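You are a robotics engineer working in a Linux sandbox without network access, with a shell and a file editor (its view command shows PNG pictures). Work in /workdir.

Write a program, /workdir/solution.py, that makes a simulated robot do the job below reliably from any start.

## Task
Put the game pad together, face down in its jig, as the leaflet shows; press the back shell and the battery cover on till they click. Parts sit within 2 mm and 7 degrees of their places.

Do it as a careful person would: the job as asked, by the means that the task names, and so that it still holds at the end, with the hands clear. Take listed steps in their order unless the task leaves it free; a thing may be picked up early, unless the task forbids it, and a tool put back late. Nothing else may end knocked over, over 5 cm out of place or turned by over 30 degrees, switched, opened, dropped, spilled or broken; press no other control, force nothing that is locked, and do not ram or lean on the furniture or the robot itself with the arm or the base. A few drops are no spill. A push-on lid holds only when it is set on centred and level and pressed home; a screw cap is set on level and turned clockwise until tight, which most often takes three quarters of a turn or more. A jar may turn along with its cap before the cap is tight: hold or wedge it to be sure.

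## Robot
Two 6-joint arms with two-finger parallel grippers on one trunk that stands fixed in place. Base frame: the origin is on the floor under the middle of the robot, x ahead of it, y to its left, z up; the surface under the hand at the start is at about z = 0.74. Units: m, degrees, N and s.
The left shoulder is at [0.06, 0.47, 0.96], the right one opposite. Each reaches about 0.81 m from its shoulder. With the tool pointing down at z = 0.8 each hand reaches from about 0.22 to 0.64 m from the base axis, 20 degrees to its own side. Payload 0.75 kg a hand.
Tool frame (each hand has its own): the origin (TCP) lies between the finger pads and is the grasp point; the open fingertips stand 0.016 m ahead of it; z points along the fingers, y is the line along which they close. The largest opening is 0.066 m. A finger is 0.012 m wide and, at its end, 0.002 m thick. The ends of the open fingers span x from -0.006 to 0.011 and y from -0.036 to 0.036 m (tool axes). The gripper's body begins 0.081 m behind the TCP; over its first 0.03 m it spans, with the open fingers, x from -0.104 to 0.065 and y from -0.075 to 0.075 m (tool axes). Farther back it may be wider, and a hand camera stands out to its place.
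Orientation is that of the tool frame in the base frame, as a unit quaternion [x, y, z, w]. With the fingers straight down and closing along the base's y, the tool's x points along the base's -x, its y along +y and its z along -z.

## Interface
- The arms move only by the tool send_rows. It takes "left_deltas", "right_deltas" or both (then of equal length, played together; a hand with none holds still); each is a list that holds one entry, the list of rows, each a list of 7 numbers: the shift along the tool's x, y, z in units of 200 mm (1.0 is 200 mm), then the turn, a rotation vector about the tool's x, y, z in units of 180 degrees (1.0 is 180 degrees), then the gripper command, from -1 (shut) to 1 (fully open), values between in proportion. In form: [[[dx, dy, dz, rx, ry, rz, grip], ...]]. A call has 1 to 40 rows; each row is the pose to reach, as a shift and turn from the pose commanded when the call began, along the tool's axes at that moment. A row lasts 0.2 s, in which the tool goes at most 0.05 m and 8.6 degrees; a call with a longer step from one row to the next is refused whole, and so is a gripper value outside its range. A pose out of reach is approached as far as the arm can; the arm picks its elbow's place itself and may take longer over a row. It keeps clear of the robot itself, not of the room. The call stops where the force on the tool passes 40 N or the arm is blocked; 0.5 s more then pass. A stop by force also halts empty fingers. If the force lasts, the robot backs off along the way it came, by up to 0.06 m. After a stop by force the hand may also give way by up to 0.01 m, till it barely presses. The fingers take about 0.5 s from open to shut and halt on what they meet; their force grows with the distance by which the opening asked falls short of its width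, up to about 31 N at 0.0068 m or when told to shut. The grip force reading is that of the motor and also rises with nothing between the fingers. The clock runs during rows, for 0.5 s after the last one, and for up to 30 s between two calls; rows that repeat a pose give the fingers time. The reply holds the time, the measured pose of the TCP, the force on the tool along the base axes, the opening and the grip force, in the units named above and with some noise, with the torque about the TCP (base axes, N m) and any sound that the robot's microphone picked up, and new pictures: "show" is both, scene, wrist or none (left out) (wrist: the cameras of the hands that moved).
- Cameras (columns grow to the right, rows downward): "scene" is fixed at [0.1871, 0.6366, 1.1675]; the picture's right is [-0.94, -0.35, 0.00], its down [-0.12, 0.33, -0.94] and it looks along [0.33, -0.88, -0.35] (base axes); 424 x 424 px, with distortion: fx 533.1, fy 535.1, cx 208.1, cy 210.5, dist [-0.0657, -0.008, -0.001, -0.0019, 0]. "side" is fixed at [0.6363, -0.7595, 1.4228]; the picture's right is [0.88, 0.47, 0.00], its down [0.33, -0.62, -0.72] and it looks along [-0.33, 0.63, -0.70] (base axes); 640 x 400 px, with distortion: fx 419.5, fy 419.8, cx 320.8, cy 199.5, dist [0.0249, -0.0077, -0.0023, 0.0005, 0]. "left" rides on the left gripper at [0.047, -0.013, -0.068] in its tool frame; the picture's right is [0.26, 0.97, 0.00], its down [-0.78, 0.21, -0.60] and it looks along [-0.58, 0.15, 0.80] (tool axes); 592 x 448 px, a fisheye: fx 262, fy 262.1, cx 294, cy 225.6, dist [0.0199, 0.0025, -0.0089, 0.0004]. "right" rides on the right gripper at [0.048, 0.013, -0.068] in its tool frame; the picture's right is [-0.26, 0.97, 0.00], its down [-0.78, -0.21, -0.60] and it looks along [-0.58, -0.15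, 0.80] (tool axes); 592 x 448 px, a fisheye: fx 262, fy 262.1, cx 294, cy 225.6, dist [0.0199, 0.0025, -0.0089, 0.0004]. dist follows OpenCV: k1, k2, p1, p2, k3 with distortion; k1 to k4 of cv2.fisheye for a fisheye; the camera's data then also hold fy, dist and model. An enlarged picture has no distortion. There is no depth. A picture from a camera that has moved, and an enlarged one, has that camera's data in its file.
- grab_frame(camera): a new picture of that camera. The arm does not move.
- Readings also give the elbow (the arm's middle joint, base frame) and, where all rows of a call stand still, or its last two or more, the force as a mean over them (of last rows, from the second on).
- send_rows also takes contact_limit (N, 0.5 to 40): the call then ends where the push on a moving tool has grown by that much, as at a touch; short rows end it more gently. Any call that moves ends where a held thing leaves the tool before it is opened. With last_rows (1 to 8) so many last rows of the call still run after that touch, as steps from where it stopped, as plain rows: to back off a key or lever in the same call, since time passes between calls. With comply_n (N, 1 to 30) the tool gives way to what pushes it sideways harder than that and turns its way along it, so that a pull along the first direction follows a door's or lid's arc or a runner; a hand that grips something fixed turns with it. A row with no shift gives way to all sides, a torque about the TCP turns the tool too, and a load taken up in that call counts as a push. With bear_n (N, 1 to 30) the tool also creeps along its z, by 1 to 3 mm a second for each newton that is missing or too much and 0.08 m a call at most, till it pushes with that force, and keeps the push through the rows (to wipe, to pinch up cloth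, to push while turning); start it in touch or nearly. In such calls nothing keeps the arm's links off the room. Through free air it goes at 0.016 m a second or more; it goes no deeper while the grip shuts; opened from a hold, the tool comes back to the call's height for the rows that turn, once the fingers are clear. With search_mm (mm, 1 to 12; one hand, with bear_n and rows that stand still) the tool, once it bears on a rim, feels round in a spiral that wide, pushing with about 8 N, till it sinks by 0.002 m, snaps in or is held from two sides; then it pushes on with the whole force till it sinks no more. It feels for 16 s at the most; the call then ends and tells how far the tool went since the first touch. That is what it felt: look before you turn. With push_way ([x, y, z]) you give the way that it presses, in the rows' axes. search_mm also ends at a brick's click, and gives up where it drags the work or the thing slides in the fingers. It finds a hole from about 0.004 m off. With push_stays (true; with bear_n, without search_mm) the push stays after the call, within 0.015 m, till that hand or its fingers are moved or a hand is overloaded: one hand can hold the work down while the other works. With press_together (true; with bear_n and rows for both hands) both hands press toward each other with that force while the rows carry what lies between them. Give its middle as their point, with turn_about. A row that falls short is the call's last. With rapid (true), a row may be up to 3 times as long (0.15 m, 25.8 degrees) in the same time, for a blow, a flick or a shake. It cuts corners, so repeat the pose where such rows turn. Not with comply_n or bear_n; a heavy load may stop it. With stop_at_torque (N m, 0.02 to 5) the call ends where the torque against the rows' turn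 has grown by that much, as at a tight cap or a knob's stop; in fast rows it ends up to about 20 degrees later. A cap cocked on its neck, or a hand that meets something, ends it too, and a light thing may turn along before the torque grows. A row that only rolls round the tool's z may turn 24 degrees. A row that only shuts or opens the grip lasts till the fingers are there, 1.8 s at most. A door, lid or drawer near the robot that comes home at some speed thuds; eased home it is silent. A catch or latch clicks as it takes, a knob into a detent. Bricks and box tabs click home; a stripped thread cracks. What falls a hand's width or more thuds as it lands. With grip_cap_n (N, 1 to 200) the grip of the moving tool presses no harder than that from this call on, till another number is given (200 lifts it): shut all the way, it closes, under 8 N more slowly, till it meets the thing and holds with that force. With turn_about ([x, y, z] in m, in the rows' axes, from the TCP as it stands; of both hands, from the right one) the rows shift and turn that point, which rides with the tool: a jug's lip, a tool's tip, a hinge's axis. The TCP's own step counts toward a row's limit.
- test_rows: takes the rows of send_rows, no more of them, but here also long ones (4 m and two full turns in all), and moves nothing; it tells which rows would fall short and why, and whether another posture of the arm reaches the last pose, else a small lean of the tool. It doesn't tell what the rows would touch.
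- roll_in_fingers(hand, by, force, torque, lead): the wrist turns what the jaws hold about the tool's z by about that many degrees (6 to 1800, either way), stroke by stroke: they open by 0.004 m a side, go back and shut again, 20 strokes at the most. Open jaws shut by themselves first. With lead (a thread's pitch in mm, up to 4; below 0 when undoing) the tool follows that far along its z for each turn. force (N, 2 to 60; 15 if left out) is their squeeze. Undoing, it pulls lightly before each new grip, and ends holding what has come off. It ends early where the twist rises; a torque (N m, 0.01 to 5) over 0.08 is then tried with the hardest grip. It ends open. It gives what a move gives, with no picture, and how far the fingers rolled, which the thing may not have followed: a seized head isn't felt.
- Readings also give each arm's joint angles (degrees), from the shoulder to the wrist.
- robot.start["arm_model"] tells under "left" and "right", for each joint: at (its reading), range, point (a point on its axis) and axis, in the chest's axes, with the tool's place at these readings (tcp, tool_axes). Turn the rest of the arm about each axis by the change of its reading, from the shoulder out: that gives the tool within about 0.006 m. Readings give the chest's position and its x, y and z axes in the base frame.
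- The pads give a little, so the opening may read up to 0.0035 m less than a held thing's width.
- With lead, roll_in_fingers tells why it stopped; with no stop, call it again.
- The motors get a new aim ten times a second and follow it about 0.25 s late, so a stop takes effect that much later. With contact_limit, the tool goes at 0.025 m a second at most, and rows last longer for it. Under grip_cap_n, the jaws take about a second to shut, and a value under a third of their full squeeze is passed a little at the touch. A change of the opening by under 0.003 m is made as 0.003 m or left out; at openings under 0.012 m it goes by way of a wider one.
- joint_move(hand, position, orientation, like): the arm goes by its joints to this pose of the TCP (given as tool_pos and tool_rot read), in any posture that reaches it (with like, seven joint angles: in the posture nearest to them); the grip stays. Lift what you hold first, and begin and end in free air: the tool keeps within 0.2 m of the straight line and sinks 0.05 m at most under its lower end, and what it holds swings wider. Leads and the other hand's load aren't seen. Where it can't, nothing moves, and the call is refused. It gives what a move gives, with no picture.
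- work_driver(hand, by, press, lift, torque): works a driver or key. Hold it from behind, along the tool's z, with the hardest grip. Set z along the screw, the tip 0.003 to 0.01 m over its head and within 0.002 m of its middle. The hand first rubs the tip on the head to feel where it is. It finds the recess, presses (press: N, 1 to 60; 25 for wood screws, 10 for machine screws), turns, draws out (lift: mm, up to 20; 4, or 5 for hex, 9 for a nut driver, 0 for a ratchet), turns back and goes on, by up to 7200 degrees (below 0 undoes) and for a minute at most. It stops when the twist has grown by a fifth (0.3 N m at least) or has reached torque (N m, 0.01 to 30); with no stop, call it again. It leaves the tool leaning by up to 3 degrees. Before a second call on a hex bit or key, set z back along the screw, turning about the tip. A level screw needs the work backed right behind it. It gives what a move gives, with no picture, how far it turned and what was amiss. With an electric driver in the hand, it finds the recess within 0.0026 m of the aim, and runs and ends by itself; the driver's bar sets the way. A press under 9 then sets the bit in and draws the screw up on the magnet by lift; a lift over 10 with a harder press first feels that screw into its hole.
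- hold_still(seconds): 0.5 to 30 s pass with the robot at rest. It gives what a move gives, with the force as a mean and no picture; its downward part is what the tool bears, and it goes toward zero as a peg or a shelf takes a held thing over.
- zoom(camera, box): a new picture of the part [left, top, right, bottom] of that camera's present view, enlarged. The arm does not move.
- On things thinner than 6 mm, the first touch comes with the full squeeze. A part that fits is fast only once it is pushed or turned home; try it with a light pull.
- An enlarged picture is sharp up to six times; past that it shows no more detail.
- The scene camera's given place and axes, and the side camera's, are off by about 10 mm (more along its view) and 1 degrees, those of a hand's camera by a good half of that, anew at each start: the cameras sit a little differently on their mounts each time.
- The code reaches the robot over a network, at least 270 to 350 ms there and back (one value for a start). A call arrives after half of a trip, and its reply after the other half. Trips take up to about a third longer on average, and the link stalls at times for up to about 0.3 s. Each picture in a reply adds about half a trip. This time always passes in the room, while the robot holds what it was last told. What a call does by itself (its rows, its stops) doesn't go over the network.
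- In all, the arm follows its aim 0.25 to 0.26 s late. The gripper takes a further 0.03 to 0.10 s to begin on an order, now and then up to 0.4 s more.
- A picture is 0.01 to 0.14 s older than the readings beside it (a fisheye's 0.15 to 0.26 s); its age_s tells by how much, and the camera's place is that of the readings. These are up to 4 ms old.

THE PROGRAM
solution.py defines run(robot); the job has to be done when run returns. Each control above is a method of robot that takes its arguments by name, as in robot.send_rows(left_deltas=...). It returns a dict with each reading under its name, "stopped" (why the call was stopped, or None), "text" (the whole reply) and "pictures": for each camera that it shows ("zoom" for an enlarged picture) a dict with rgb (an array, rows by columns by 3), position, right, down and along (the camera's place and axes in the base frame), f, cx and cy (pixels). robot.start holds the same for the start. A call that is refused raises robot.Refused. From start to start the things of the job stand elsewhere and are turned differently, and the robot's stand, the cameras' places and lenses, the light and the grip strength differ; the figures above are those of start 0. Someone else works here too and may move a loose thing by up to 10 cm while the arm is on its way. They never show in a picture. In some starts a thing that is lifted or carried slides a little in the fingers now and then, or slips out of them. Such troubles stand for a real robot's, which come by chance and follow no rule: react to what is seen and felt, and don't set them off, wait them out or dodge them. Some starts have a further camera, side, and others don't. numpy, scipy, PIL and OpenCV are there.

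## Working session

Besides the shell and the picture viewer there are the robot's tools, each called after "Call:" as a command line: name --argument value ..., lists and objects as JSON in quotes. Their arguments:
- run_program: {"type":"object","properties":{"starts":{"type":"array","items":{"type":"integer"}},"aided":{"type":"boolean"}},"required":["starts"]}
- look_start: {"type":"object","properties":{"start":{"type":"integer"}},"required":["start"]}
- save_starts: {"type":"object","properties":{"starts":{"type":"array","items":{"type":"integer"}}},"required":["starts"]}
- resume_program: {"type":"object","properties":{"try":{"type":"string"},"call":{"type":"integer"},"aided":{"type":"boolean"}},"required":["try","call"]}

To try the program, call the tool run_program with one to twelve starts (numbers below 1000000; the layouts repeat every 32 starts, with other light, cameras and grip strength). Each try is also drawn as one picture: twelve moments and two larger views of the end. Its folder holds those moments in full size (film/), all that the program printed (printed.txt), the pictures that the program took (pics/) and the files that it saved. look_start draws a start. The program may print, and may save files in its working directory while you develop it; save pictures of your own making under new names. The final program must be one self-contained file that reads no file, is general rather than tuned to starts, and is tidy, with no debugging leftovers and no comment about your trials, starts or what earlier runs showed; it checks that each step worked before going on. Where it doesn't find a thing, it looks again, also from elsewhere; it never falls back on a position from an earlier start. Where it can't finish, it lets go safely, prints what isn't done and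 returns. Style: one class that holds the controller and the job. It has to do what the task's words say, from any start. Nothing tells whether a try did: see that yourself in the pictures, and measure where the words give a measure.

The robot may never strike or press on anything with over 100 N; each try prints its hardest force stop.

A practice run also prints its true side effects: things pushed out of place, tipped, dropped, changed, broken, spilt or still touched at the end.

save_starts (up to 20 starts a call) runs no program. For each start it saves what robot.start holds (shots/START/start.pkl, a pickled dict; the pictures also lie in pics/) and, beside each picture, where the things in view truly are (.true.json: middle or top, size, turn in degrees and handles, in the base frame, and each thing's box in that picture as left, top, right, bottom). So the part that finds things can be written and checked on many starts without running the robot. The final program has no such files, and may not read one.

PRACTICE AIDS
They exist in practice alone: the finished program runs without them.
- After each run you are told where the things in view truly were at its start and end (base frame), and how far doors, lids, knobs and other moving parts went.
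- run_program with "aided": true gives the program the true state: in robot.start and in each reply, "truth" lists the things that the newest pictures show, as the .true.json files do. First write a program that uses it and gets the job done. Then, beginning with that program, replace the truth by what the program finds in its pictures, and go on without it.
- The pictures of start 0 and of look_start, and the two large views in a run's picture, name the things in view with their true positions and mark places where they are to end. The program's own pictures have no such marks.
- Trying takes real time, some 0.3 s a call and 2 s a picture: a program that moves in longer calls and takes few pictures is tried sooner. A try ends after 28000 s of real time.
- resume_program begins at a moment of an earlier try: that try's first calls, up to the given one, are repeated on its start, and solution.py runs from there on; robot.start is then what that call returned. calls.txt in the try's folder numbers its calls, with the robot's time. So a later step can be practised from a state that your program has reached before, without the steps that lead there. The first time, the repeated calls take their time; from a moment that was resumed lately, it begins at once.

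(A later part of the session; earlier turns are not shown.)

View /workdir/pics/m1.png

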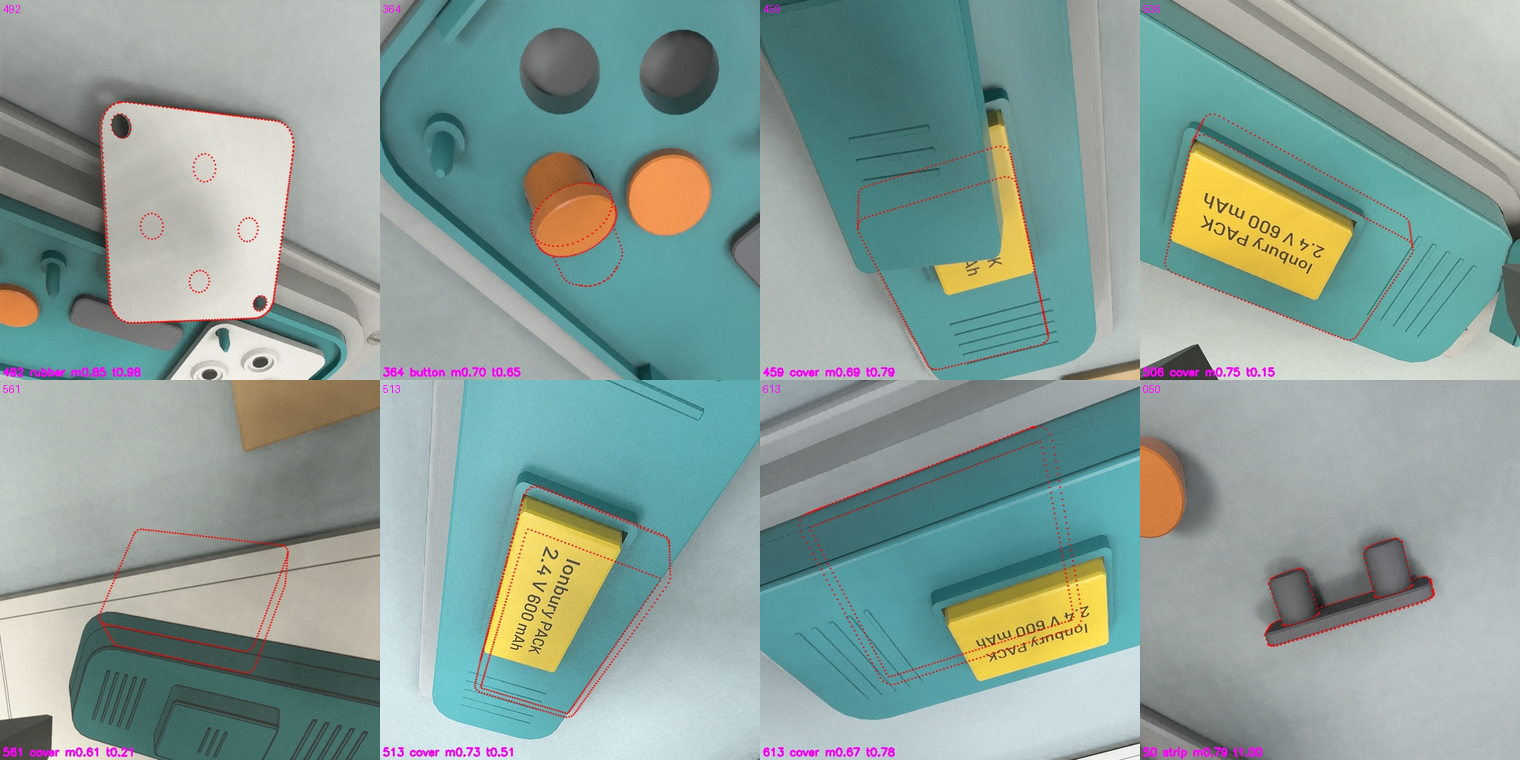

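```bash
cd /workdir && ls && wc -l core.py && df -h . | tail -1 && sed -n 1,330p core.py
```

```text
__pycache__
btn.pkl
bundle.py
ck.py
cmpv.py
col.py
core.py
dev.py
e1.py
ed.py
fm.py
lb.sh
lc.sh
lg.sh
lib0.py
mont.py
old
pics
plain.py
reach.py
reg.py
runs
sab.py
shots
sm.sh
smoke.py
solution.py
st1.py
start0
t1.py
t10.py
t11.py
t11b.py
t12.py
t13.py
t14.py
t15.py
t16.py
t17.py
t18.py
t19.py
t2.py
t20.py
t21.py
t22.py
t23.py
t24.py
t25.py
t26.py
t27.py
t28.py
t3.py
t4.py
t5.py
t6.py
t7.py
t8.py
t9.py
toppled.pkl
tru.py
two.py
1508 core.py
/dev/vda        252G   14G   68G  18% /
"""Put the game pad together in its jig.

Lengths are in millimetres. A pose is a 4 x 4 matrix; a part's frame lies in the middle of its
underside, with x along its length and z up. A hand's frame lies between the ends of its
fingers, with the axes of the tool.
"""
from collections import Counter
from contextlib import suppress
from types import SimpleNamespace as Record

import cv2
import numpy as np
from numpy.linalg import inv, norm
from scipy import ndimage
from scipy.optimize import least_squares, linprog
from scipy.spatial import ConvexHull
from scipy.spatial.transform import Rotation


# ---------------------------------------------------------------------------- geometry

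def rotation(vector):
    return cv2.Rodrigues(np.array(vector, float))[0]


def pose(position=(0, 0, 0), axes=np.eye(3)):
    matrix = np.eye(4)
    matrix[:3, :3], matrix[:3, 3] = axes, position
    return matrix


def flat(x=0, y=0, z=0, yaw=0):
    """A level pose, turned by yaw degrees."""
    return pose((x, y, z), rotation((0, 0, np.radians(yaw))))


def downward(position, heading, tilt):
    """A hand pose with the fingers leaning from straight down toward the heading."""
    return flat(*position, heading) @ pose(axes=rotation((0, -np.radians(tilt), 0)) @ np.diag([-1.0, 1.0, -1.0]))


def step(change):
    """The pose for a small shift and rotation vector."""
    return pose(change[:3], rotation(change[3:]))


def difference(start, end):
    """The shift and rotation vector from start to end, in the axes of start."""
    relative = inv(start) @ end
    return np.r_[relative[:3, 3], Rotation.from_matrix(relative[:3, :3]).as_rotvec()]


def apply(matrix, points):
    return points @ matrix[:3, :3].T + matrix[:3, 3]


def spread(x, y, z, tilt, yaw, pitch=None):
    """The covariance of a pose from its standard deviations in millimetres and degrees."""
    return np.diag(np.r_[x, y, z, np.radians([tilt, pitch or tilt, yaw])] ** 2)


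def carry_spread(covariance, placed):
    """The covariance of a pose in its own axes, from that of the frame in which it is placed."""
    back = placed[:3, :3].T
    adjoint = np.block([[back, back @ np.cross(placed[:3, 3], np.eye(3))], [np.zeros((3, 3)), back]])
    return adjoint @ covariance @ adjoint.T


def lean(matrix):
    """By how many degrees a pose's z leans from the upright."""
    return np.degrees(np.arccos(np.clip(matrix[..., 2, 2], -1, 1)))


def lowest_tip(hand):
    """The height of the lowest corner of the fingertips."""
    return hand[2, 3] - 5 * abs(hand[2, 0])


def wrap(angle):
    return (angle + np.pi) % (2 * np.pi) - np.pi


def ramp(value, low, high):
    return np.clip((value - low) / (high - low), 0, 1)


def disc(radius):
    return cv2.getStructuringElement(cv2.MORPH_ELLIPSE, (2 * radius + 1,) * 2)


def outline(length, width, radius, z, at=(0, 0), corner_points=9):
    """The points of a level rectangle with round corners."""
    points = []
    for quarter, signs in enumerate([(1, 1), (-1, 1), (-1, -1), (1, -1)]):
        angles = (quarter + np.linspace(0, 1, corner_points)) * np.pi / 2
        centre = np.multiply(signs, (length / 2 - radius, width / 2 - radius)) + at
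        points.append(centre + radius * np.c_[np.cos(angles), np.sin(angles)])
    points = np.vstack(points)
    return np.c_[points, np.full(len(points), z)]


def circle(radius, z, at=(0, 0)):
    return outline(2 * radius, 2 * radius, radius, z, at)


def solid(*outlines, hollow=False):
    """The convex body round some outlines. A hollow one hides nothing."""
    points = np.vstack(outlines)
    planes = np.unique(ConvexHull(points).equations.round(5), axis=0)
    return Record(points=points, planes=planes, hollow=hollow)


def block(length, width, radius, bottom, top, at=(0, 0), bevels=(0, 0), corner_points=9, hollow=False):
    """An upright body, bevelled at the bottom and at the top."""
    levels = [(bevels[0], bottom), (0, bottom + bevels[0]), (0, top - bevels[1]), (bevels[1], top)]
    return solid(*[outline(length - 2 * inset, width - 2 * inset, max(radius - inset, 0.3 * radius), z, at,
                           corner_points) for inset, z in levels], hollow=hollow)


def peg(radius, bottom, top, at=(0, 0), bevels=(0, 0)):
    return block(2 * radius, 2 * radius, radius, bottom, top, at, bevels)


def surface(shape, placed):
    """The corner points of a shape at a pose."""
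    return apply(placed, np.vstack([body.points for body in shape.solids]))


def postures(shape):
    """The poses in which a shape can rest on level ground, with its middle over the origin; upright first."""
    profile = surface(shape, np.eye(4))[:, 1:]
    hull, poses = ConvexHull(profile), []
    for (y, z, offset), (a, b) in zip(hull.equations, hull.simplices):
        if y > -0.01 and norm(profile[a] - profile[b]) > 5.5:
            axes = rotation((-np.arctan2(y, -z), 0, 0))
            poses.append(pose((0, -axes[1, 2] * shape.size[2] / 2, -offset), axes))
    return sorted(poses, key=lean)


# ---------------------------------------------------------------------------- the parts

PINS = [(-24, -18), (24, -18), (-60, 18), (60, 18)]
CATCHES = [(14, 3, (0, -26)), (14, 3, (0, 26)), (3, 14, (-70, 0)), (3, 14, (70, 0))]
DIAMOND = np.array([(12, 0), (0, 12), (-12, 0), (0, -12)])
CROSS = [(x, y) for a, b in [(1, 0), (0, 1), (-1, 0), (0, -1)]
         for x, y in np.array([(13.88, -4.88), (13.88, 4.88), (4.88, 4.88)]) @ [(a, b), (-b, a)]]


# Solids give a part's outline. Marks are borders of its colour and creases are other sharp edges.
SHAPES = {
    'front shell': Record(
        size=(146, 58, 19),
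        solids=[block(146, 58, 14.1, 14.9, 19, hollow=True)]
        + [solid(circle(1.5, 18.7, at), circle(1.5, 25.5, at), circle(0.6, 28, at)) for at in PINS],
        marks=[circle(5.64, 16, at) for at in DIAMOND + (42, 0)] + [circle(3.87, 16, (x, -6)) for x in (-9, 9)]
        + [np.array([(x - 42, y, 16) for x, y in CROSS])],
        creases=[outline(142, 54, 12.1, 19)]),
    'button': Record(
        size=(13, 13, 11.5), marks=[], creases=[circle(6.62, 11), circle(6.62, 8.9), circle(4, 0)],
        solids=[peg(6.62, 8.9, 11.6, bevels=(0, 0.6)), solid(circle(4, 0), circle(5.3, 1.6), circle(5.3, 8.9))]),
    'key': Record(
        size=(31, 31, 11.5), marks=[], creases=[circle(15.55, 10.8)],
        solids=[peg(15.55, 8.5, 11.5, bevels=(0, 0.7))]
        + [block(*sides, 0.1, 0, 8.5, bevels=(0.9, 0), corner_points=2) for sides in [(27.1, 9.1), (9.1, 27.1)]]),
    'strip': Record(
        size=(32, 11, 10.4), marks=[], creases=[outline(31.85, 11, 3, 10.1)],
        solids=[block(31.85, 11, 3, 8, 10.4, bevels=(0.4, 0.3))]
        + [peg(3.55, 0, 8, (x, 0), bevels=(0.6, 0)) for x in (-9, 9)]),
    'rubber': Record(
        size=(44, 44, 4), solids=[block(43.9, 43.9, 5.1, 0, 2.45)], creases=[outline(43.9, 43.9, 5.1, 2.45)],
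        marks=[circle(2.62, 3.25, at) for at in DIAMOND] + [circle(2, 2.45, (x, -x)) for x in (-18, 18)]),
    'board': Record(
        size=(132, 46, 7), solids=[block(132.1, 45.9, 6, 0.9, 1.5)], creases=[],
        marks=[circle(2, 1.5, at) for at in PINS]),
    'back shell': Record(
        size=(146, 58, 18),
        solids=[block(146, 58, 14.1, 0, 13.7, bevels=(0, 0.3)), block(46, 29.9, 2, 13.7, 18, hollow=True)],
        marks=[outline(5.1, 6.1, 0.1, 13.9, (x, 0)) for x in (-6.5, 6.5)],
        creases=[outline(42, 26, 0.3, 18), outline(145.7, 57.7, 14, 13.6)]),
    'battery': Record(
        size=(41, 25, 9), marks=[], creases=[],
        solids=[block(40.75, 24.8, 0.9, 0, 9, bevels=(0.7, 0.7), corner_points=2)]),
    'cover': Record(
        size=(50, 34, 12), marks=[], creases=[outline(46.4, 30.4, 0.5, 0), outline(50.3, 34.3, 2.6, 10.5)],
        solids=[block(50.3, 34.3, 2.6, 0, 11.9, bevels=(0, 0.8))]),
}

# What each kind of part looks like: its shape and its colour.
KINDS = {
    'front shell': ('front shell', 'teal'), 'direction key': ('key', 'dark'), 'start strip': ('strip', 'dark'),
    'orange button': ('button', 'orange'), 'cream button': ('button', 'cream'), 'rubber': ('rubber', 'white'),
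    'board': ('board', 'green'), 'back shell': ('back shell', 'teal'), 'battery': ('battery', 'yellow'),
    'cover': ('cover', 'teal'),
}

TOPPLING = ('direction key', 'start strip', 'orange button', 'cream button', 'cover')

# The jig with the front shell in it, from the outside in, for keeping the fingers clear.
JIG = [outline(193.5, 79.2, 2, 4.8), outline(158.8, 70.8, 18, 14.9), outline(146, 58, 14, 19), outline(142, 54, 12, 16),
       *[outline(length, width, 0.5, 23, at) for length, width, at in CATCHES], *[circle(1.5, 28, at) for at in PINS]]

FLOOR = block(146, 58, 14, 1, 16)

# How each shape may be gripped: the force, the heights of the fingertips in its frame (the first is
# preferred) and the grips, each as the hand's heading, the width between the fingers and a shift along the heading.
ALL_ROUND = range(0, 360, 15)
GRIPS = {
    'button': (24, (7.5, 8.7), [(heading, 13, 0) for heading in ALL_ROUND]),
    'key': (24, (7.3, 8.5), [(heading, 31, 0) for heading in ALL_ROUND]),
    'strip': (24, (6.5, 8), [(heading, 32, shift) for heading in (90, 270) for shift in (0, 2.5)] + [(0, 11, 0), (180, 11, 0)]),
    'rubber': (12, (-2, 0), [(heading, 44, shift) for heading in (0, 90, 180, 270) for shift in (0, -8)]),
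    'board': (16, (-2, 0), [(heading, 46, shift) for heading in (0, 180) for shift in (18, -18, -35)]),
    'back shell': (16, (6,), [(heading, 58, shift) for heading in (0, 180) for shift in (0, -15, -30)]),
    'battery': (16, (4.5,), [(0, 25, 0), (90, 41, 0), (180, 25, 0), (270, 41, 0)]),
    'cover': (12, (5,), [(0, 34, 0), (90, 50, 0), (180, 34, 0), (270, 50, 0)]),
}

# Where each shape may be pressed on.
PRESS_SPOTS = {
    'button': [(x, y, 11.5) for x, y in DIAMOND / 4], 'key': [(x, y, 11.5) for x, y in DIAMOND / 2],
    'strip': [(-7, 0, 10.4), (7, 0, 10.4)],
    'rubber': [(-10, 10, 2.5), (10, -10, 2.5)], 'board': [(-48, -4, 1.5), (48, -4, 1.5)],
    'back shell': [(0, 0, 13.9), (-50, 0, 13.7), (50, 0, 13.7)], 'battery': [(-10, 0, 9), (10, 0, 9)],
    'cover': [(0, 0, 11.9), (-14, 0, 11.9), (14, 0, 11.9)],
}

# The leaflet's steps: the part, what it goes onto, its seat there, the turns at which it fits,
# how far above the seat it begins to engage and whether it has to click.
STEPS = [Record(kind=kind, base=base, seat=seat, turns=turns, entry=entry, clicks=clicks)
         for kind, base, seat, turns, entry, clicks in [
    ('direction key', 'front shell', flat(-42, 0, 7.5), (0, 90, 180, 270), 8.5, False),
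    ('start strip', 'front shell', flat(0, -6, 8), (0, 180), 8, False),
    ('orange button', 'front shell', flat(30, 0, 7.4), ALL_ROUND, 8.6, False),
    ('orange button', 'front shell', flat(42, -12, 7.4), ALL_ROUND, 8.6, False),
    ('cream button', 'front shell', flat(42, 12, 7.4), ALL_ROUND, 8.6, False),
    ('cream button', 'front shell', flat(54, 0, 7.4), ALL_ROUND, 8.6, False),
    ('rubber', 'front shell', flat(-42, 0, 19), (0, 180), 9, False),
    ('rubber', 'front shell', flat(42, 0, 19), (90, 270), 9, False),
    ('board', 'front shell', flat(0, 0, 23), (0,), 5, False),
    ('back shell', 'front shell', flat(0, 0, 19), (0, 180), 4.5, True),
    ('battery', 'back shell', flat(0, 0, 13.9), (0, 180), 4.1, False),
    ('cover', 'back shell', flat(0, 0, 13.7), (0, 180), 4.5, True),
]]

TABLE_HEIGHT = 740.0
REST_HEIGHT = 13.5
WORK_RADIUS = 420.0                                          # how far from the jig parts are sought and laid
MAP_CORNER, MAP_SIZE = np.array([200, -560]), (600, 1120)    # the top view: 1 mm a cell, rows along x
JOINTS = [0, 1, 3, 4, 5, 6]                                  # the readings that belong to real joints
SHOULDER, WRIST = 1, [3, 4, 5]
FULL_OPENING = 66.0
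VIEW_SHIFTS = [(0, 0), (-55, -35), (35, 55)]                 # for each round of wide pictures
WRIST_TO_TIPS = 216.0
ARM_LENGTH = 606.0
PICK_GAP, RELEASE_GAP = 9.0, 4.0                             # how much wider than a part the fingers open
GOOD_MATCH, FAIR_MATCH = 0.84, 0.7                           # shares of a part's edges that a picture must show
CROSSING = 70.0                                              # at this height a held part clears the game pad
TOPPLED = 35.0                                               # degrees of lean
RIGHTING_TILTS = range(-35, 50, 10)
RELAY_COST = 9.0
MAX_REACH = 585.0                                            # from the shoulder to the wrist


class Unreachable(RuntimeError):
    """The arm cannot take a pose."""


class GamePadAssembler:
    """Controls both arms and does the job."""

    def __init__(self, robot):
        self.robot = robot
        self.arms = [self.describe_arm(name) for name in ('left', 'right')]
        self.busy = self.arms[1]  # the arm that has the middle of the table
        self.table = TABLE_HEIGHT
        self.shell = None       # the front shell's record, as for a part
        self.parts = []         # the loose ones
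        self.fitted = []
        self.sightings = []     # (arm, joint angles, pose of the shell in the camera's frame)
        self.clicked = False    # whether a catch was heard to take since the last part was picked up
        self.mat = None         # which map cells belong to the work area
        self.clutter = None     # how high the things that are no parts may stand, per map cell

    # ------------------------------------------------------------------------ kinematics

    def describe_arm(self, name):
        start = self.robot.start
        model, chest = start['arm_model'][name], np.array(start['chest position'])
        axes = np.array(model['axis'])[JOINTS]
        points = (np.array(model['point'])[JOINTS] + chest) * 1000
        arm = Record(
            name=name, side=1 if name == 'left' else -1, axes=axes / norm(axes, axis=1)[:, None], points=points,
            shoulder=points[1], zero=np.radians(model['at'])[JOINTS], limits=np.radians(model['range'])[JOINTS],
            home=pose((model['tcp'] + chest) * 1000, Rotation.from_matrix(np.transpose(model['tool_axes'])).as_matrix()),
            aim=None, grip=FULL_OPENING, bias=np.zeros(6), slack=np.zeros(6), errors=np.zeros(12), white=None)
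        arm.limits[3], arm.limits[4, 0] = (-2, 2), 0    # the wrist never flips over
        self.read(arm, start)
        picture = start['pictures'][name]
        camera = Rotation.from_matrix(np.transpose([picture['right'], picture['down'], picture['along']]))
        arm.mount = inv(self.forward(arm, arm.q)[0]) @ pose(np.multiply(picture['position'], 1000), camera.as_matrix())
        arm.tips = inv(arm.mount) @ flat(3, 0, 16)
        return arm

    @staticmethod
    def forward(arm, q):
        """The tool's pose and Jacobian at the given joint readings."""
        chain, axes, points = np.eye(4), [], []
        for axis, point, angle in zip(arm.axes, arm.points, q - arm.zero):
            axes.append(chain[:3, :3] @ axis)
            points.append(apply(chain, point))
            turn = rotation(axis * angle)
            chain = chain @ pose(point - turn @ point, turn)
        tool = chain @ arm.home
        return tool, np.vstack([np.cross(axes, tool[:3, 3] - points).T, np.transpose(axes)])

    def tool_error(self, arm, q, goal):
        tool, jacobian = self.forward(arm, q)
        turn = Rotation.from_matrix(goal[:3, :3] @ tool[:3, :3].T).as_rotvec()
        return np.r_[goal[:3, 3] - tool[:3, 3], turn], jacobian

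    def inverse(self, arm, goal, q):
        for _ in range(30):
            error, jacobian = self.tool_error(arm, q, goal)
            if norm(error[:3]) < 0.005 and norm(error[3:]) < 2e-5:
                return q
            change = np.linalg.lstsq(jacobian, error, rcond=1e-6)[0]
            q = q + change * min(1, 0.2 / np.abs(change).max())
        raise Unreachable('a pose is out of reach')

    def camera_pose(self, arm, q, errors=None):
```

```bash
cd /workdir && sed -n 330,700p core.py
```

```text
    def camera_pose(self, arm, q, errors=None):
        """Where the hand camera truly is, given the errors of the joints' zeros and of its mount."""
        errors = arm.errors if errors is None else errors
        return self.forward(arm, q + errors[:6])[0] @ arm.mount @ step(errors[6:])

    def hand_pose(self, arm):
        return self.camera_pose(arm, arm.q) @ arm.tips

    def joints_for(self, arm, hand, near):
        tool = hand @ inv(arm.mount @ step(arm.errors[6:]) @ arm.tips)
        q = self.inverse(arm, tool, near + arm.errors[:6]) - arm.errors[:6]
        if (q < arm.limits[:, 0]).any() or (q > arm.limits[:, 1]).any():
            raise Unreachable('a pose is beyond the range of a joint')
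        return q

    @staticmethod
    def reach(arm, hands):
        """How far the wrist is from the shoulder at these hand poses."""
        return norm(hands[..., :3, 3] - WRIST_TO_TIPS * hands[..., :3, 2] - arm.shoulder, axis=-1)

    @staticmethod
    def bearings(arm, hands):
        """The direction from the shoulder to the hand, and the hand's heading from that direction."""
        azimuth = np.arctan2(hands[..., 1, 3] - arm.shoulder[1], hands[..., 0, 3] - arm.shoulder[0])
        return azimuth, wrap(np.arctan2(-hands[..., 0, 1], hands[..., 1, 1]) - azimuth)

    def strain(self, arm, hands, leeway=0):
        """How awkward the hand poses are for the arm; infinite where it must not go."""
        reach, turn = self.reach(arm, hands), np.degrees(self.bearings(arm, hands)[1])
        wrist = hands[..., :3, 3] - WRIST_TO_TIPS * hands[..., :3, 2] - arm.shoulder
        out = norm(wrist[..., :2], axis=-1)
        droop = np.arccos(np.clip(reach / ARM_LENGTH, 0, 1)) - np.arctan2(wrist[..., 2], out)
        outward = (wrist[..., :2] * hands[..., :2, 2]).sum(-1) / out
        bend = np.degrees(np.arctan2(-hands[..., 2, 2], outward) - droop)
        cost = ((reach - 520).clip(0) / 20) ** 2 + (turn / 80) ** 2 + ((25 - bend).clip(0) / 10) ** 2
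        return np.where((reach < MAX_REACH + leeway) & (np.abs(turn) < 135 + leeway) & (bend > 10 - leeway / 2) & (bend < 100), cost, np.inf)

    # ------------------------------------------------------------------------ motion

    def read(self, arm, reply):
        """Take the arm's state from a reply. The joint and tool readings together beat their rounding."""
        q = np.radians(reply[f'{arm.name}_joint angles'])[JOINTS]
        tool = pose(np.multiply(reply[f'{arm.name}_tool_pos'], 1000),
                    Rotation.from_quat(reply[f'{arm.name}_tool_rot']).as_matrix())
        error, jacobian = self.tool_error(arm, q, tool)
        weights = 1 / np.repeat([0.1, 7e-4], 3)
        system = np.vstack([jacobian * weights[:, None], np.eye(6) / 5.5e-4])
        arm.q = q + np.linalg.lstsq(system, np.r_[error * weights, np.zeros(6)], rcond=None)[0]
        arm.opening = reply[f'{arm.name}_opening'] * 1000

    def dead_band(self, arm, q):
        """How far each joint sags from its aim, and how far the aim must lead to overcome its friction."""
        lever = norm((self.forward(arm, q)[0][:3, 3] - arm.shoulder)[:2]) / 1000
        sag = np.radians([0, 2.8 * lever, 0.32, 0, 0.07, 0]) + arm.bias
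        return sag, np.radians([0.16, 0.55 + 1.3 * lever, 0.47, 0.1, 0.2, 0.15]) + arm.slack

    def take_aim(self, arm):
        """Command the arm to stay where it is, so that the commanded pose is known."""
        arm.aim = self.forward(arm, arm.q - self.dead_band(arm, arm.q)[0])[0]
        self.read(arm, self.robot.joint_move(hand=arm.name, position=(arm.aim[:3, 3] / 1000).tolist(),
                                             orientation=Rotation.from_matrix(arm.aim[:3, :3]).as_quat().tolist()))

    def send(self, arm, aims, **options):
        """Play the tool poses as rows. Returns the last reply; a stop drops the rows after it."""
        rows = []
        for aim in aims:
            last = rows[-1] if rows else arm.aim
            change = difference(last, aim)
            count = int(max(norm(change[:3]) / 45, norm(change[3:]) / 0.14)) + 1
            rows += [last @ step(change * (i + 1) / count) for i in range(count)]
        for batch in np.array_split(rows, -(-len(rows) // 40)):
            deltas = [[*(difference(arm.aim, row) / np.repeat([200, np.pi], 3)).tolist(),
                       2 * float(arm.grip) / FULL_OPENING - 1] for row in batch]
            reply = self.robot.send_rows(**{f'{arm.name}_deltas': [deltas]}, **options)
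            self.read(arm, reply)
            self.clicked |= any(sound in reply['text'] for sound in ('snap', 'click'))
            arm.aim = batch[-1]
            astray = difference(self.forward(arm, arm.q)[0], arm.aim)
            if reply['stopped'] or norm(astray[:3]) > 60 or norm(astray[3:]) > 0.25:
                self.take_aim(arm)
                break
        return reply

    def line(self, arm, start, end, pace):
        """Hand poses along a straight line, at most pace apart and closer toward its ends."""
        swing = sum(self.bearings(arm, end)) - sum(self.bearings(arm, start))
        tilt = difference(start, pose(axes=rotation((0, 0, -swing))) @ end)[3:]
        shift = end[:3, 3] - start[:3, 3]
        count = int(1.5 * max(norm(shift) / pace, abs(swing) / 0.12, norm(tilt) / 0.09)) + 1
        return np.array([pose(start[:3, 3] + shift * share,
                              rotation((0, 0, swing * share)) @ start[:3, :3] @ rotation(tilt * share))
                         for share in (1 - np.cos(np.linspace(0, np.pi, count + 1)[1:])) / 2])

    def route(self, arm, waypoints, pace):
        """Joint angles along straight lines through the hand poses."""
        path = [arm.q]
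        for start, end in zip([self.hand_pose(arm), *waypoints], waypoints):
            for hand in self.line(arm, start, end, pace):
                q = self.joints_for(arm, hand, path[-1])
                path += list(np.linspace(path[-1], q, int(np.abs(q - path[-1]).max() / 0.2) + 2)[1:])
        return path

    def follow(self, arm, path, touching):
        """Take the joints along a path.

        The aim leads each joint by its friction. At the end it goes to the middle of the dead
        band, where the joint does not creep. Free moves also refine the dead band's model.
        """
        aims, lead = [], np.zeros(6)
        for before, q in zip(path, path[1:]):
            sag, band = self.dead_band(arm, q)
            lead = np.clip(lead + 15 * (q - before), -band, band)
            if not aims:
                aims.append(before - sag + 0.8 * lead)
            aims.append(q - sag + lead)
        aims += [aims[-1], path[-1] - sag]
        reply = self.send(arm, [self.forward(arm, q)[0] for q in aims])
        if not touching and not reply['stopped']:
            miss = np.clip(arm.q - path[-1], -0.006, 0.006)
            arm.bias += 0.15 * miss
            arm.slack = np.clip(arm.slack - 0.05 * miss * lead / band, -0.001, 0.003)
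        return reply

    def move(self, arm, *waypoints, pace=35, touching=False):
        return self.follow(arm, self.route(arm, waypoints, pace), touching)

    def creep(self, arm, goal, point, joints, touching=False, stir=0, drift=(0, 0)):
        """Make a small move with only some joints, while friction holds the others.

        The point that rides with the hand goes where the goal pose has it; the wrist alone cannot
        set its height. With stir, the wrist then feels round in a spiral, out to that radius and
        back, and makes up for the drift that the soft arm shows when it presses on something.
        """
        hand = self.hand_pose(arm)
        now = apply(hand @ inv(goal), point)
        tool, jacobian = self.forward(arm, arm.q + arm.errors[:6])
        jacobian[:3] += np.cross(jacobian[3:].T, now - tool[:3, 3]).T

        def turns(change, moving):
            weights = np.array([1, 1, SHOULDER in moving, 12, 12, 60])
            return np.eye(6)[:, moving] @ np.linalg.pinv((jacobian[:, moving].T * weights).T) @ (change * weights)

        end = arm.q + turns(np.r_[point - now, hand[:3, :3] @ difference(hand, goal)[3:]], joints)
        path = list(np.linspace(arm.q, end, int(norm(point - now) / 1.5) + 2))
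        if stir:
            turn = np.arange(32) / 8
            spiral = stir * np.interp(turn, (0, 1.5, 4), (0.3, 1, 0.1)) * np.exp(2j * np.pi * turn) - complex(*drift)
            path += [end + turns(np.r_[spot.real, spot.imag, np.zeros(4)], WRIST) for spot in spiral]
        return self.follow(arm, path, touching)

    def raised(self, arm, hand, height):
        """The hand pose lifted to that height above the table, and drawn in as far as the arm's length requires."""
        lifted = flat(z=max(0, self.table + height - hand[2, 3])) @ hand
        excess = max(0, self.reach(arm, lifted) - max(self.reach(arm, hand), MAX_REACH))
        inward = (arm.shoulder - hand[:3, 3])[:2]
        return flat(*excess * inward / norm(inward)) @ lifted

    def travel(self, arm, goal, height=CROSSING):
        """Go to a pose, crossing the table with the fingertips at least that far above it.

        Where the wrist cannot swing straight round, it takes an easy posture on the way.
        """
        here = self.hand_pose(arm)
        if norm((goal - here)[:2, 3]) < 15 and norm(difference(here, goal)[3:]) < 0.2:
            height = max(here[2, 3], goal[2, 3]) - self.table
        start, end = (self.raised(arm, hand, height) for hand in (here, goal))
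        try:
            self.move(arm, start, end, goal)
        except Unreachable:
            middle = self.easiest_hand((start + end)[:3, 3] / 2 + (0, 0, 50), 0, [arm])[1]
            self.move(arm, start, middle, end, goal)

    def set_grip(self, arm, opening, **options):
        arm.grip = float(np.clip(opening, 0, FULL_OPENING))
        self.send(arm, [arm.aim], **options)

    def park(self, arm):
        self.travel(arm, downward((310, arm.side * 330, self.table + 190), 0, 0), 130)

    # ------------------------------------------------------------------------ pictures

    def photograph(self, arm, points=None):
        """A picture from the hand camera: the whole view, or enlarged round the given points."""
        if points is None:
            picture = self.robot.grab_frame(camera=arm.name)['pictures'][arm.name]
        else:
            wide = self.robot.start['pictures'][arm.name]
            height, width = wide['rgb'].shape[:2]
            pixels = self.project(Record(lens=wide), apply(inv(self.camera_pose(arm, arm.q)), points))
            low, high = np.clip([pixels.min(0), pixels.max(0)], (60, 0), (width - 60, height))
            half = np.clip((high - low).max() / 2, 50, height / 2 - 20)
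            centre = np.clip((low + high) / 2, half, np.subtract((width, height), half))
            box = [int(value) for value in np.r_[centre - half, centre + half]]
            picture = self.robot.zoom(camera=arm.name, box=box)['pictures']['zoom']
        return Record(arm=arm, q=arm.q, opening=arm.opening, lens=picture, rgb=picture['rgb'].astype(np.float32))

    @staticmethod
    def project(view, points):
        """The pixels of points that are given in the camera's frame."""
        lens = view.lens
        if lens.get('model') == 'fisheye':
            radius = np.maximum(norm(points[..., :2], axis=-1), 1e-9)
            angle = np.arctan2(radius, points[..., 2])
            scale = angle * np.polyval([*lens['dist'][::-1], 1], angle ** 2) / radius
        else:
            scale = 1 / np.maximum(points[..., 2], 1e-3)
        return points[..., :2] * scale[..., None] * lens['f'] + (lens['cx'], lens['cy'])

    @staticmethod
    def sample(image, pixels, border=cv2.BORDER_REPLICATE):
        return cv2.remap(image, pixels.astype(np.float32), None, cv2.INTER_LINEAR, borderMode=border)

    @staticmethod
    def tints(rgb, blur=1.0):
        """The logarithms of red over green, of blue over green and of the brightness."""
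        levels = np.log(cv2.GaussianBlur(rgb, (0, 0), blur) + 4)
        return np.dstack([levels[..., 0] - levels[..., 1], levels[..., 2] - levels[..., 1], levels.mean(2)])

    @staticmethod
    def commonest_tint(tints):
        """The tint that prevails among the bright pixels, which is the table's."""
        bright = tints[tints[:, 2] > np.percentile(tints[:, 2], 90) - 0.6]
        tint = np.median(bright, axis=0)
        for _ in range(5):
            tint = np.median(bright[norm(bright[:, :2] - tint[:2], axis=1) < 0.06], axis=0)
        return tint

    @staticmethod
    def colour_map(tints, colour):
        """How well each pixel matches a colour, from 0 to 1. The tints are relative to the table's."""
        red, blue, light = np.moveaxis(tints, 2, 0)
        warm = red - blue
        return {
            'table': lambda: ramp(np.hypot(red, blue), 0.05, 0.03) * ramp(light, -0.7, -0.5),
            'teal': lambda: ramp(red, -0.07, -0.16) * ramp(blue - 0.25 * red, -0.05, 0),
            'green': lambda: ramp(red, -0.04, -0.14) * ramp(blue - 0.25 * red, -0.02, -0.07),
            'orange': lambda: ramp(red, 0.16, 0.26) * ramp(red + 0.7 * blue, 0.04, 0.1),
            'yellow': lambda: ramp(blue, -0.18, -0.3) * ramp(red + 0.6 * blue, 0, -0.05),
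            'cream': lambda: ramp(warm + 0.4 * light.clip(0), 0.11, 0.17) * ramp(warm, 0.45, 0.35) * ramp(red, 0, 0.04),
            'white': lambda: ramp(red, 0.015, 0.035) * ramp(warm, 0.25, 0.15) * ramp(light, -0.5, -0.3),
            'dark': lambda: (ramp(light - 12 * red.clip(0, 0.05), -0.7, -0.85) * ramp(red, -0.14, -0.05)
                             * ramp(warm, 0.35, 0.2)),
        }[colour]().astype(np.float32)

    # ------------------------------------------------------------------------ fitting shapes to pictures

    @staticmethod
    def fingers(opening, length=60, margin=0.0):
        """The ends of both fingers, as bodies in the hand's frame."""
        corners = []
        for back in (-margin, length):
            near, far = 5.03 + 0.194 * back + margin, -5.03 - 0.342 * back - margin
            inner = opening / 2 - 0.08 + 0.095 * back - margin
            outer = opening / 2 + 1.42 + 0.459 * back + margin
            corners += [(x, y, -back) for x in (near, far) for y in (inner, outer)]
        return [solid(np.multiply(corners, (1, side, 1))) for side in (1, -1)]

    @staticmethod
    def hidden(body, eye, points, behind=False):
        """Which points the body hides from the eye; with behind, also those that it stands behind."""
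        normals, offsets = body.planes[:, :3], body.planes[:, 3] + 0.05
        slopes = (points - eye) @ normals.T
        crossings = -(normals @ eye + offsets) / np.where(np.abs(slopes) < 1e-9, 1e-9, slopes)
        enter = np.where(slopes < 0, crossings, 0).max(1)
        leave = np.where(slopes >= 0, crossings, np.inf).min(1)
        return enter < (leave if behind else np.minimum(leave, 1))

    def visible_edges(self, view, shape, placed, obstacles):
        """Points on the shape's edges that the camera sees at that pose in its frame.

        Returns the points, their pixels, the edges' normals in the picture (pointing away from
        the part's colour) and their types: 0 for an outline, 1 for a mark, 2 for a crease.
        """
        loops = []
        for body in shape.solids:
            rays = apply(placed, body.points)
            image = np.float32(rays[:, :2] / rays[:, 2:].clip(1))
            loops.append((body.points[cv2.convexHull(image, clockwise=True, returnPoints=False)[:, 0]], 0))
        loops += [(loop[::-1], 1) for loop in shape.marks] + [(loop, 2) for loop in shape.creases]
        points, ahead, types = [], [], []
        for loop, kind in loops:
            loop = np.vstack([loop, loop[:1]])
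            along = np.r_[0, np.cumsum(norm(np.diff(loop, axis=0), axis=1))]
            places = np.linspace(0.03, along[-1], int(np.clip(along[-1] / 0.8, 12, 200)), endpoint=False)
            for target, offset in ((points, 0), (ahead, 0.02)):
                target.append(np.transpose([np.interp(places + offset, along, column) for column in loop.T]))
            types.append(np.full(len(places), kind))
        points, ahead, types = np.vstack(points), np.vstack(ahead), np.concatenate(types)
        in_camera = apply(placed, points)
        pixels = self.project(view, in_camera)
        tangents = self.project(view, apply(placed, ahead)) - pixels
        normals = tangents[:, ::-1] * (-1, 1) / norm(tangents, axis=1)[:, None].clip(1e-9)
        seen = ((pixels > 4) & (pixels < np.subtract(view.rgb.shape[1::-1], 4))).all(1)
        for bodies, frame, behind in [(shape.solids, placed, False), *obstacles]:
            for body in bodies:
                if not body.hollow and seen.any():
                    seen[seen] = ~self.hidden(body, inv(frame)[:3, 3], apply(inv(frame), in_camera[seen]), behind)
        return points[seen], pixels[seen], normals[seen], types[seen]

    def edge_offsets(self, image, pixels, normals, radius):
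        """How far along its normal each edge truly lies, in pixels, and how distinct it is."""
        offsets = np.linspace(-1.3, 1.3, 41) * radius[:, None]
        profiles = np.mean([self.sample(image, (pixels + side * normals[:, ::-1] * (1, -1))[:, None]
                                        + offsets[..., None] * normals[:, None]) for side in (-1.5, 0, 1.5)], axis=0)
        if image.ndim == 2:
            response = ndimage.correlate1d(profiles, np.r_[np.ones(5), 0, -np.ones(5)] / 5, axis=1).clip(0)
        else:
            slopes = norm(np.gradient(profiles, axis=1), axis=2) / (offsets[:, 1:2] - offsets[:, :1])
            response = np.sqrt(slopes / 10)
        peaks = (response[:, 1:-1] >= response[:, 2:]) & (response[:, 1:-1] > response[:, :-2])
        nearness = np.exp(-(offsets / radius[:, None]) ** 2 * (0.5 if image.ndim == 2 else 1.0))
        scores = (response * nearness)[:, 1:-1] * peaks
        rows, best = np.arange(len(pixels)), scores.argmax(1) + 1
        before, top, after = (response[rows, best + i] for i in (-1, 0, 1))
        fraction = np.clip(0.5 * (before - after) / np.minimum(before - 2 * top + after, -1e-6), -1, 1)
        return offsets[rows, best] + fraction * 0.065 * radius, ramp(top, 0.2, 0.6) * (scores.max(1) > 0)

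    def refine(self, view, shape, start, guess, covariance, stages, obstacles):
        """Pull a shape's pose onto the picture's edges, in stages of (image, search radius).

        Returns the pose, the share of edge points that match and how many more match than miss.
        """
        placed, prior = start, inv(covariance)
        for image, radius in stages:
            points, pixels, normals, types = self.visible_edges(view, shape, placed, obstacles)
            if len(points) < 15:
                return Record(pose=guess, match=0.0, support=-np.inf)
            reach = np.maximum(radius * view.lens['f'] / apply(placed, points)[:, 2], 2.5)
            offsets, strength = self.edge_offsets(image, pixels, normals, reach)
            if image.ndim == 2:
                strength *= types <= (radius <= 4)
            strength *= min(1, (8 if radius > 1 else 50) / len(points))
            jacobian = np.transpose([((self.project(view, apply(placed @ step(change), points)) - pixels)
                                      * normals).sum(1) for change in np.eye(6) * 1e-4]) * 1e4
            noise, change, pull = np.maximum(reach / 5, 0.7), np.zeros(6), prior @ difference(guess, placed)
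            for softness in (4, 2, 1, 1, 1):
                misses = (offsets - jacobian @ change) / noise
                weights = strength / (1 + (misses / softness) ** 2) / noise ** 2
                change = np.linalg.solve((jacobian.T * weights) @ jacobian + prior, jacobian.T @ (weights * offsets) - pull)
            placed = placed @ step(change)
        matched = (strength > 0.3 * strength.max()) & (np.abs(misses) < 1.5)
        change = difference(guess, placed)
        return Record(pose=placed, match=matched.mean(), support=(2 * matched - 1).sum() - change @ prior @ change / 2)

    def fit(self, view, shape, colour, guess, covariance, obstacles=(), turns=(0,)):
        """Fit a shape to a picture, from a guess of its pose in the camera's frame.

        One search first follows the border of the part's colour, another only sharp edges. The
        better one is tried again at each of the turns (degrees) that the part may have. Besides
        what refine gives, the result tells how much of the part's top has the right colour.
        """
        tints = self.tints(view.rgb, 1.5)
        tints -= np.r_[view.arm.white[:2], np.percentile(tints[..., 2], 80)].astype(np.float32)
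        colours = self.colour_map(tints, colour)
        edges = cv2.GaussianBlur(np.sqrt(view.rgb / view.rgb.mean() * 30000), (0, 0), 0.8)
        doubt = np.sqrt(np.diag(covariance))
        widest = min(3 * doubt[:3].max() + doubt[3:].max() * shape.size[0], 0.7 * shape.size[0])
        fine = [(edges, radius) for radius in (1.2, 0.8, 0.5, 0.35, 0.3)]
        searches = [[(colours, radius) for radius in (30, 15, 15, 8, 8, 4, 4, 2) if radius <= widest],
                    [(edges, radius) for radius in (4, 4, 2.5, 2) if radius <= widest]]
        best = max((self.refine(view, shape, guess, guess, covariance, stages, obstacles)
                    for stages in [searches[0] + fine, searches[1] + fine, fine[1:]]), key=lambda result: result.support)
        others = [self.refine(view, shape, best.pose @ flat(yaw=turn), guess @ flat(yaw=turn), covariance, fine, obstacles)
                  for turn in turns[1:]]
        best = max([best, *others], key=lambda result: result.support)
        _, pixels, normals, types = self.visible_edges(view, shape, best.pose, obstacles)
        inside = (pixels - normals * 1.5 * view.lens['f'] / best.pose[2, 3])[types == 0]
        best.tone = 1.0
        if len(inside):
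            rim, middle = self.sample(colours, np.array([inside, (inside + inside.mean(0)) / 2])).mean(1)
            best.tone = min(rim, middle + 0.15)
```

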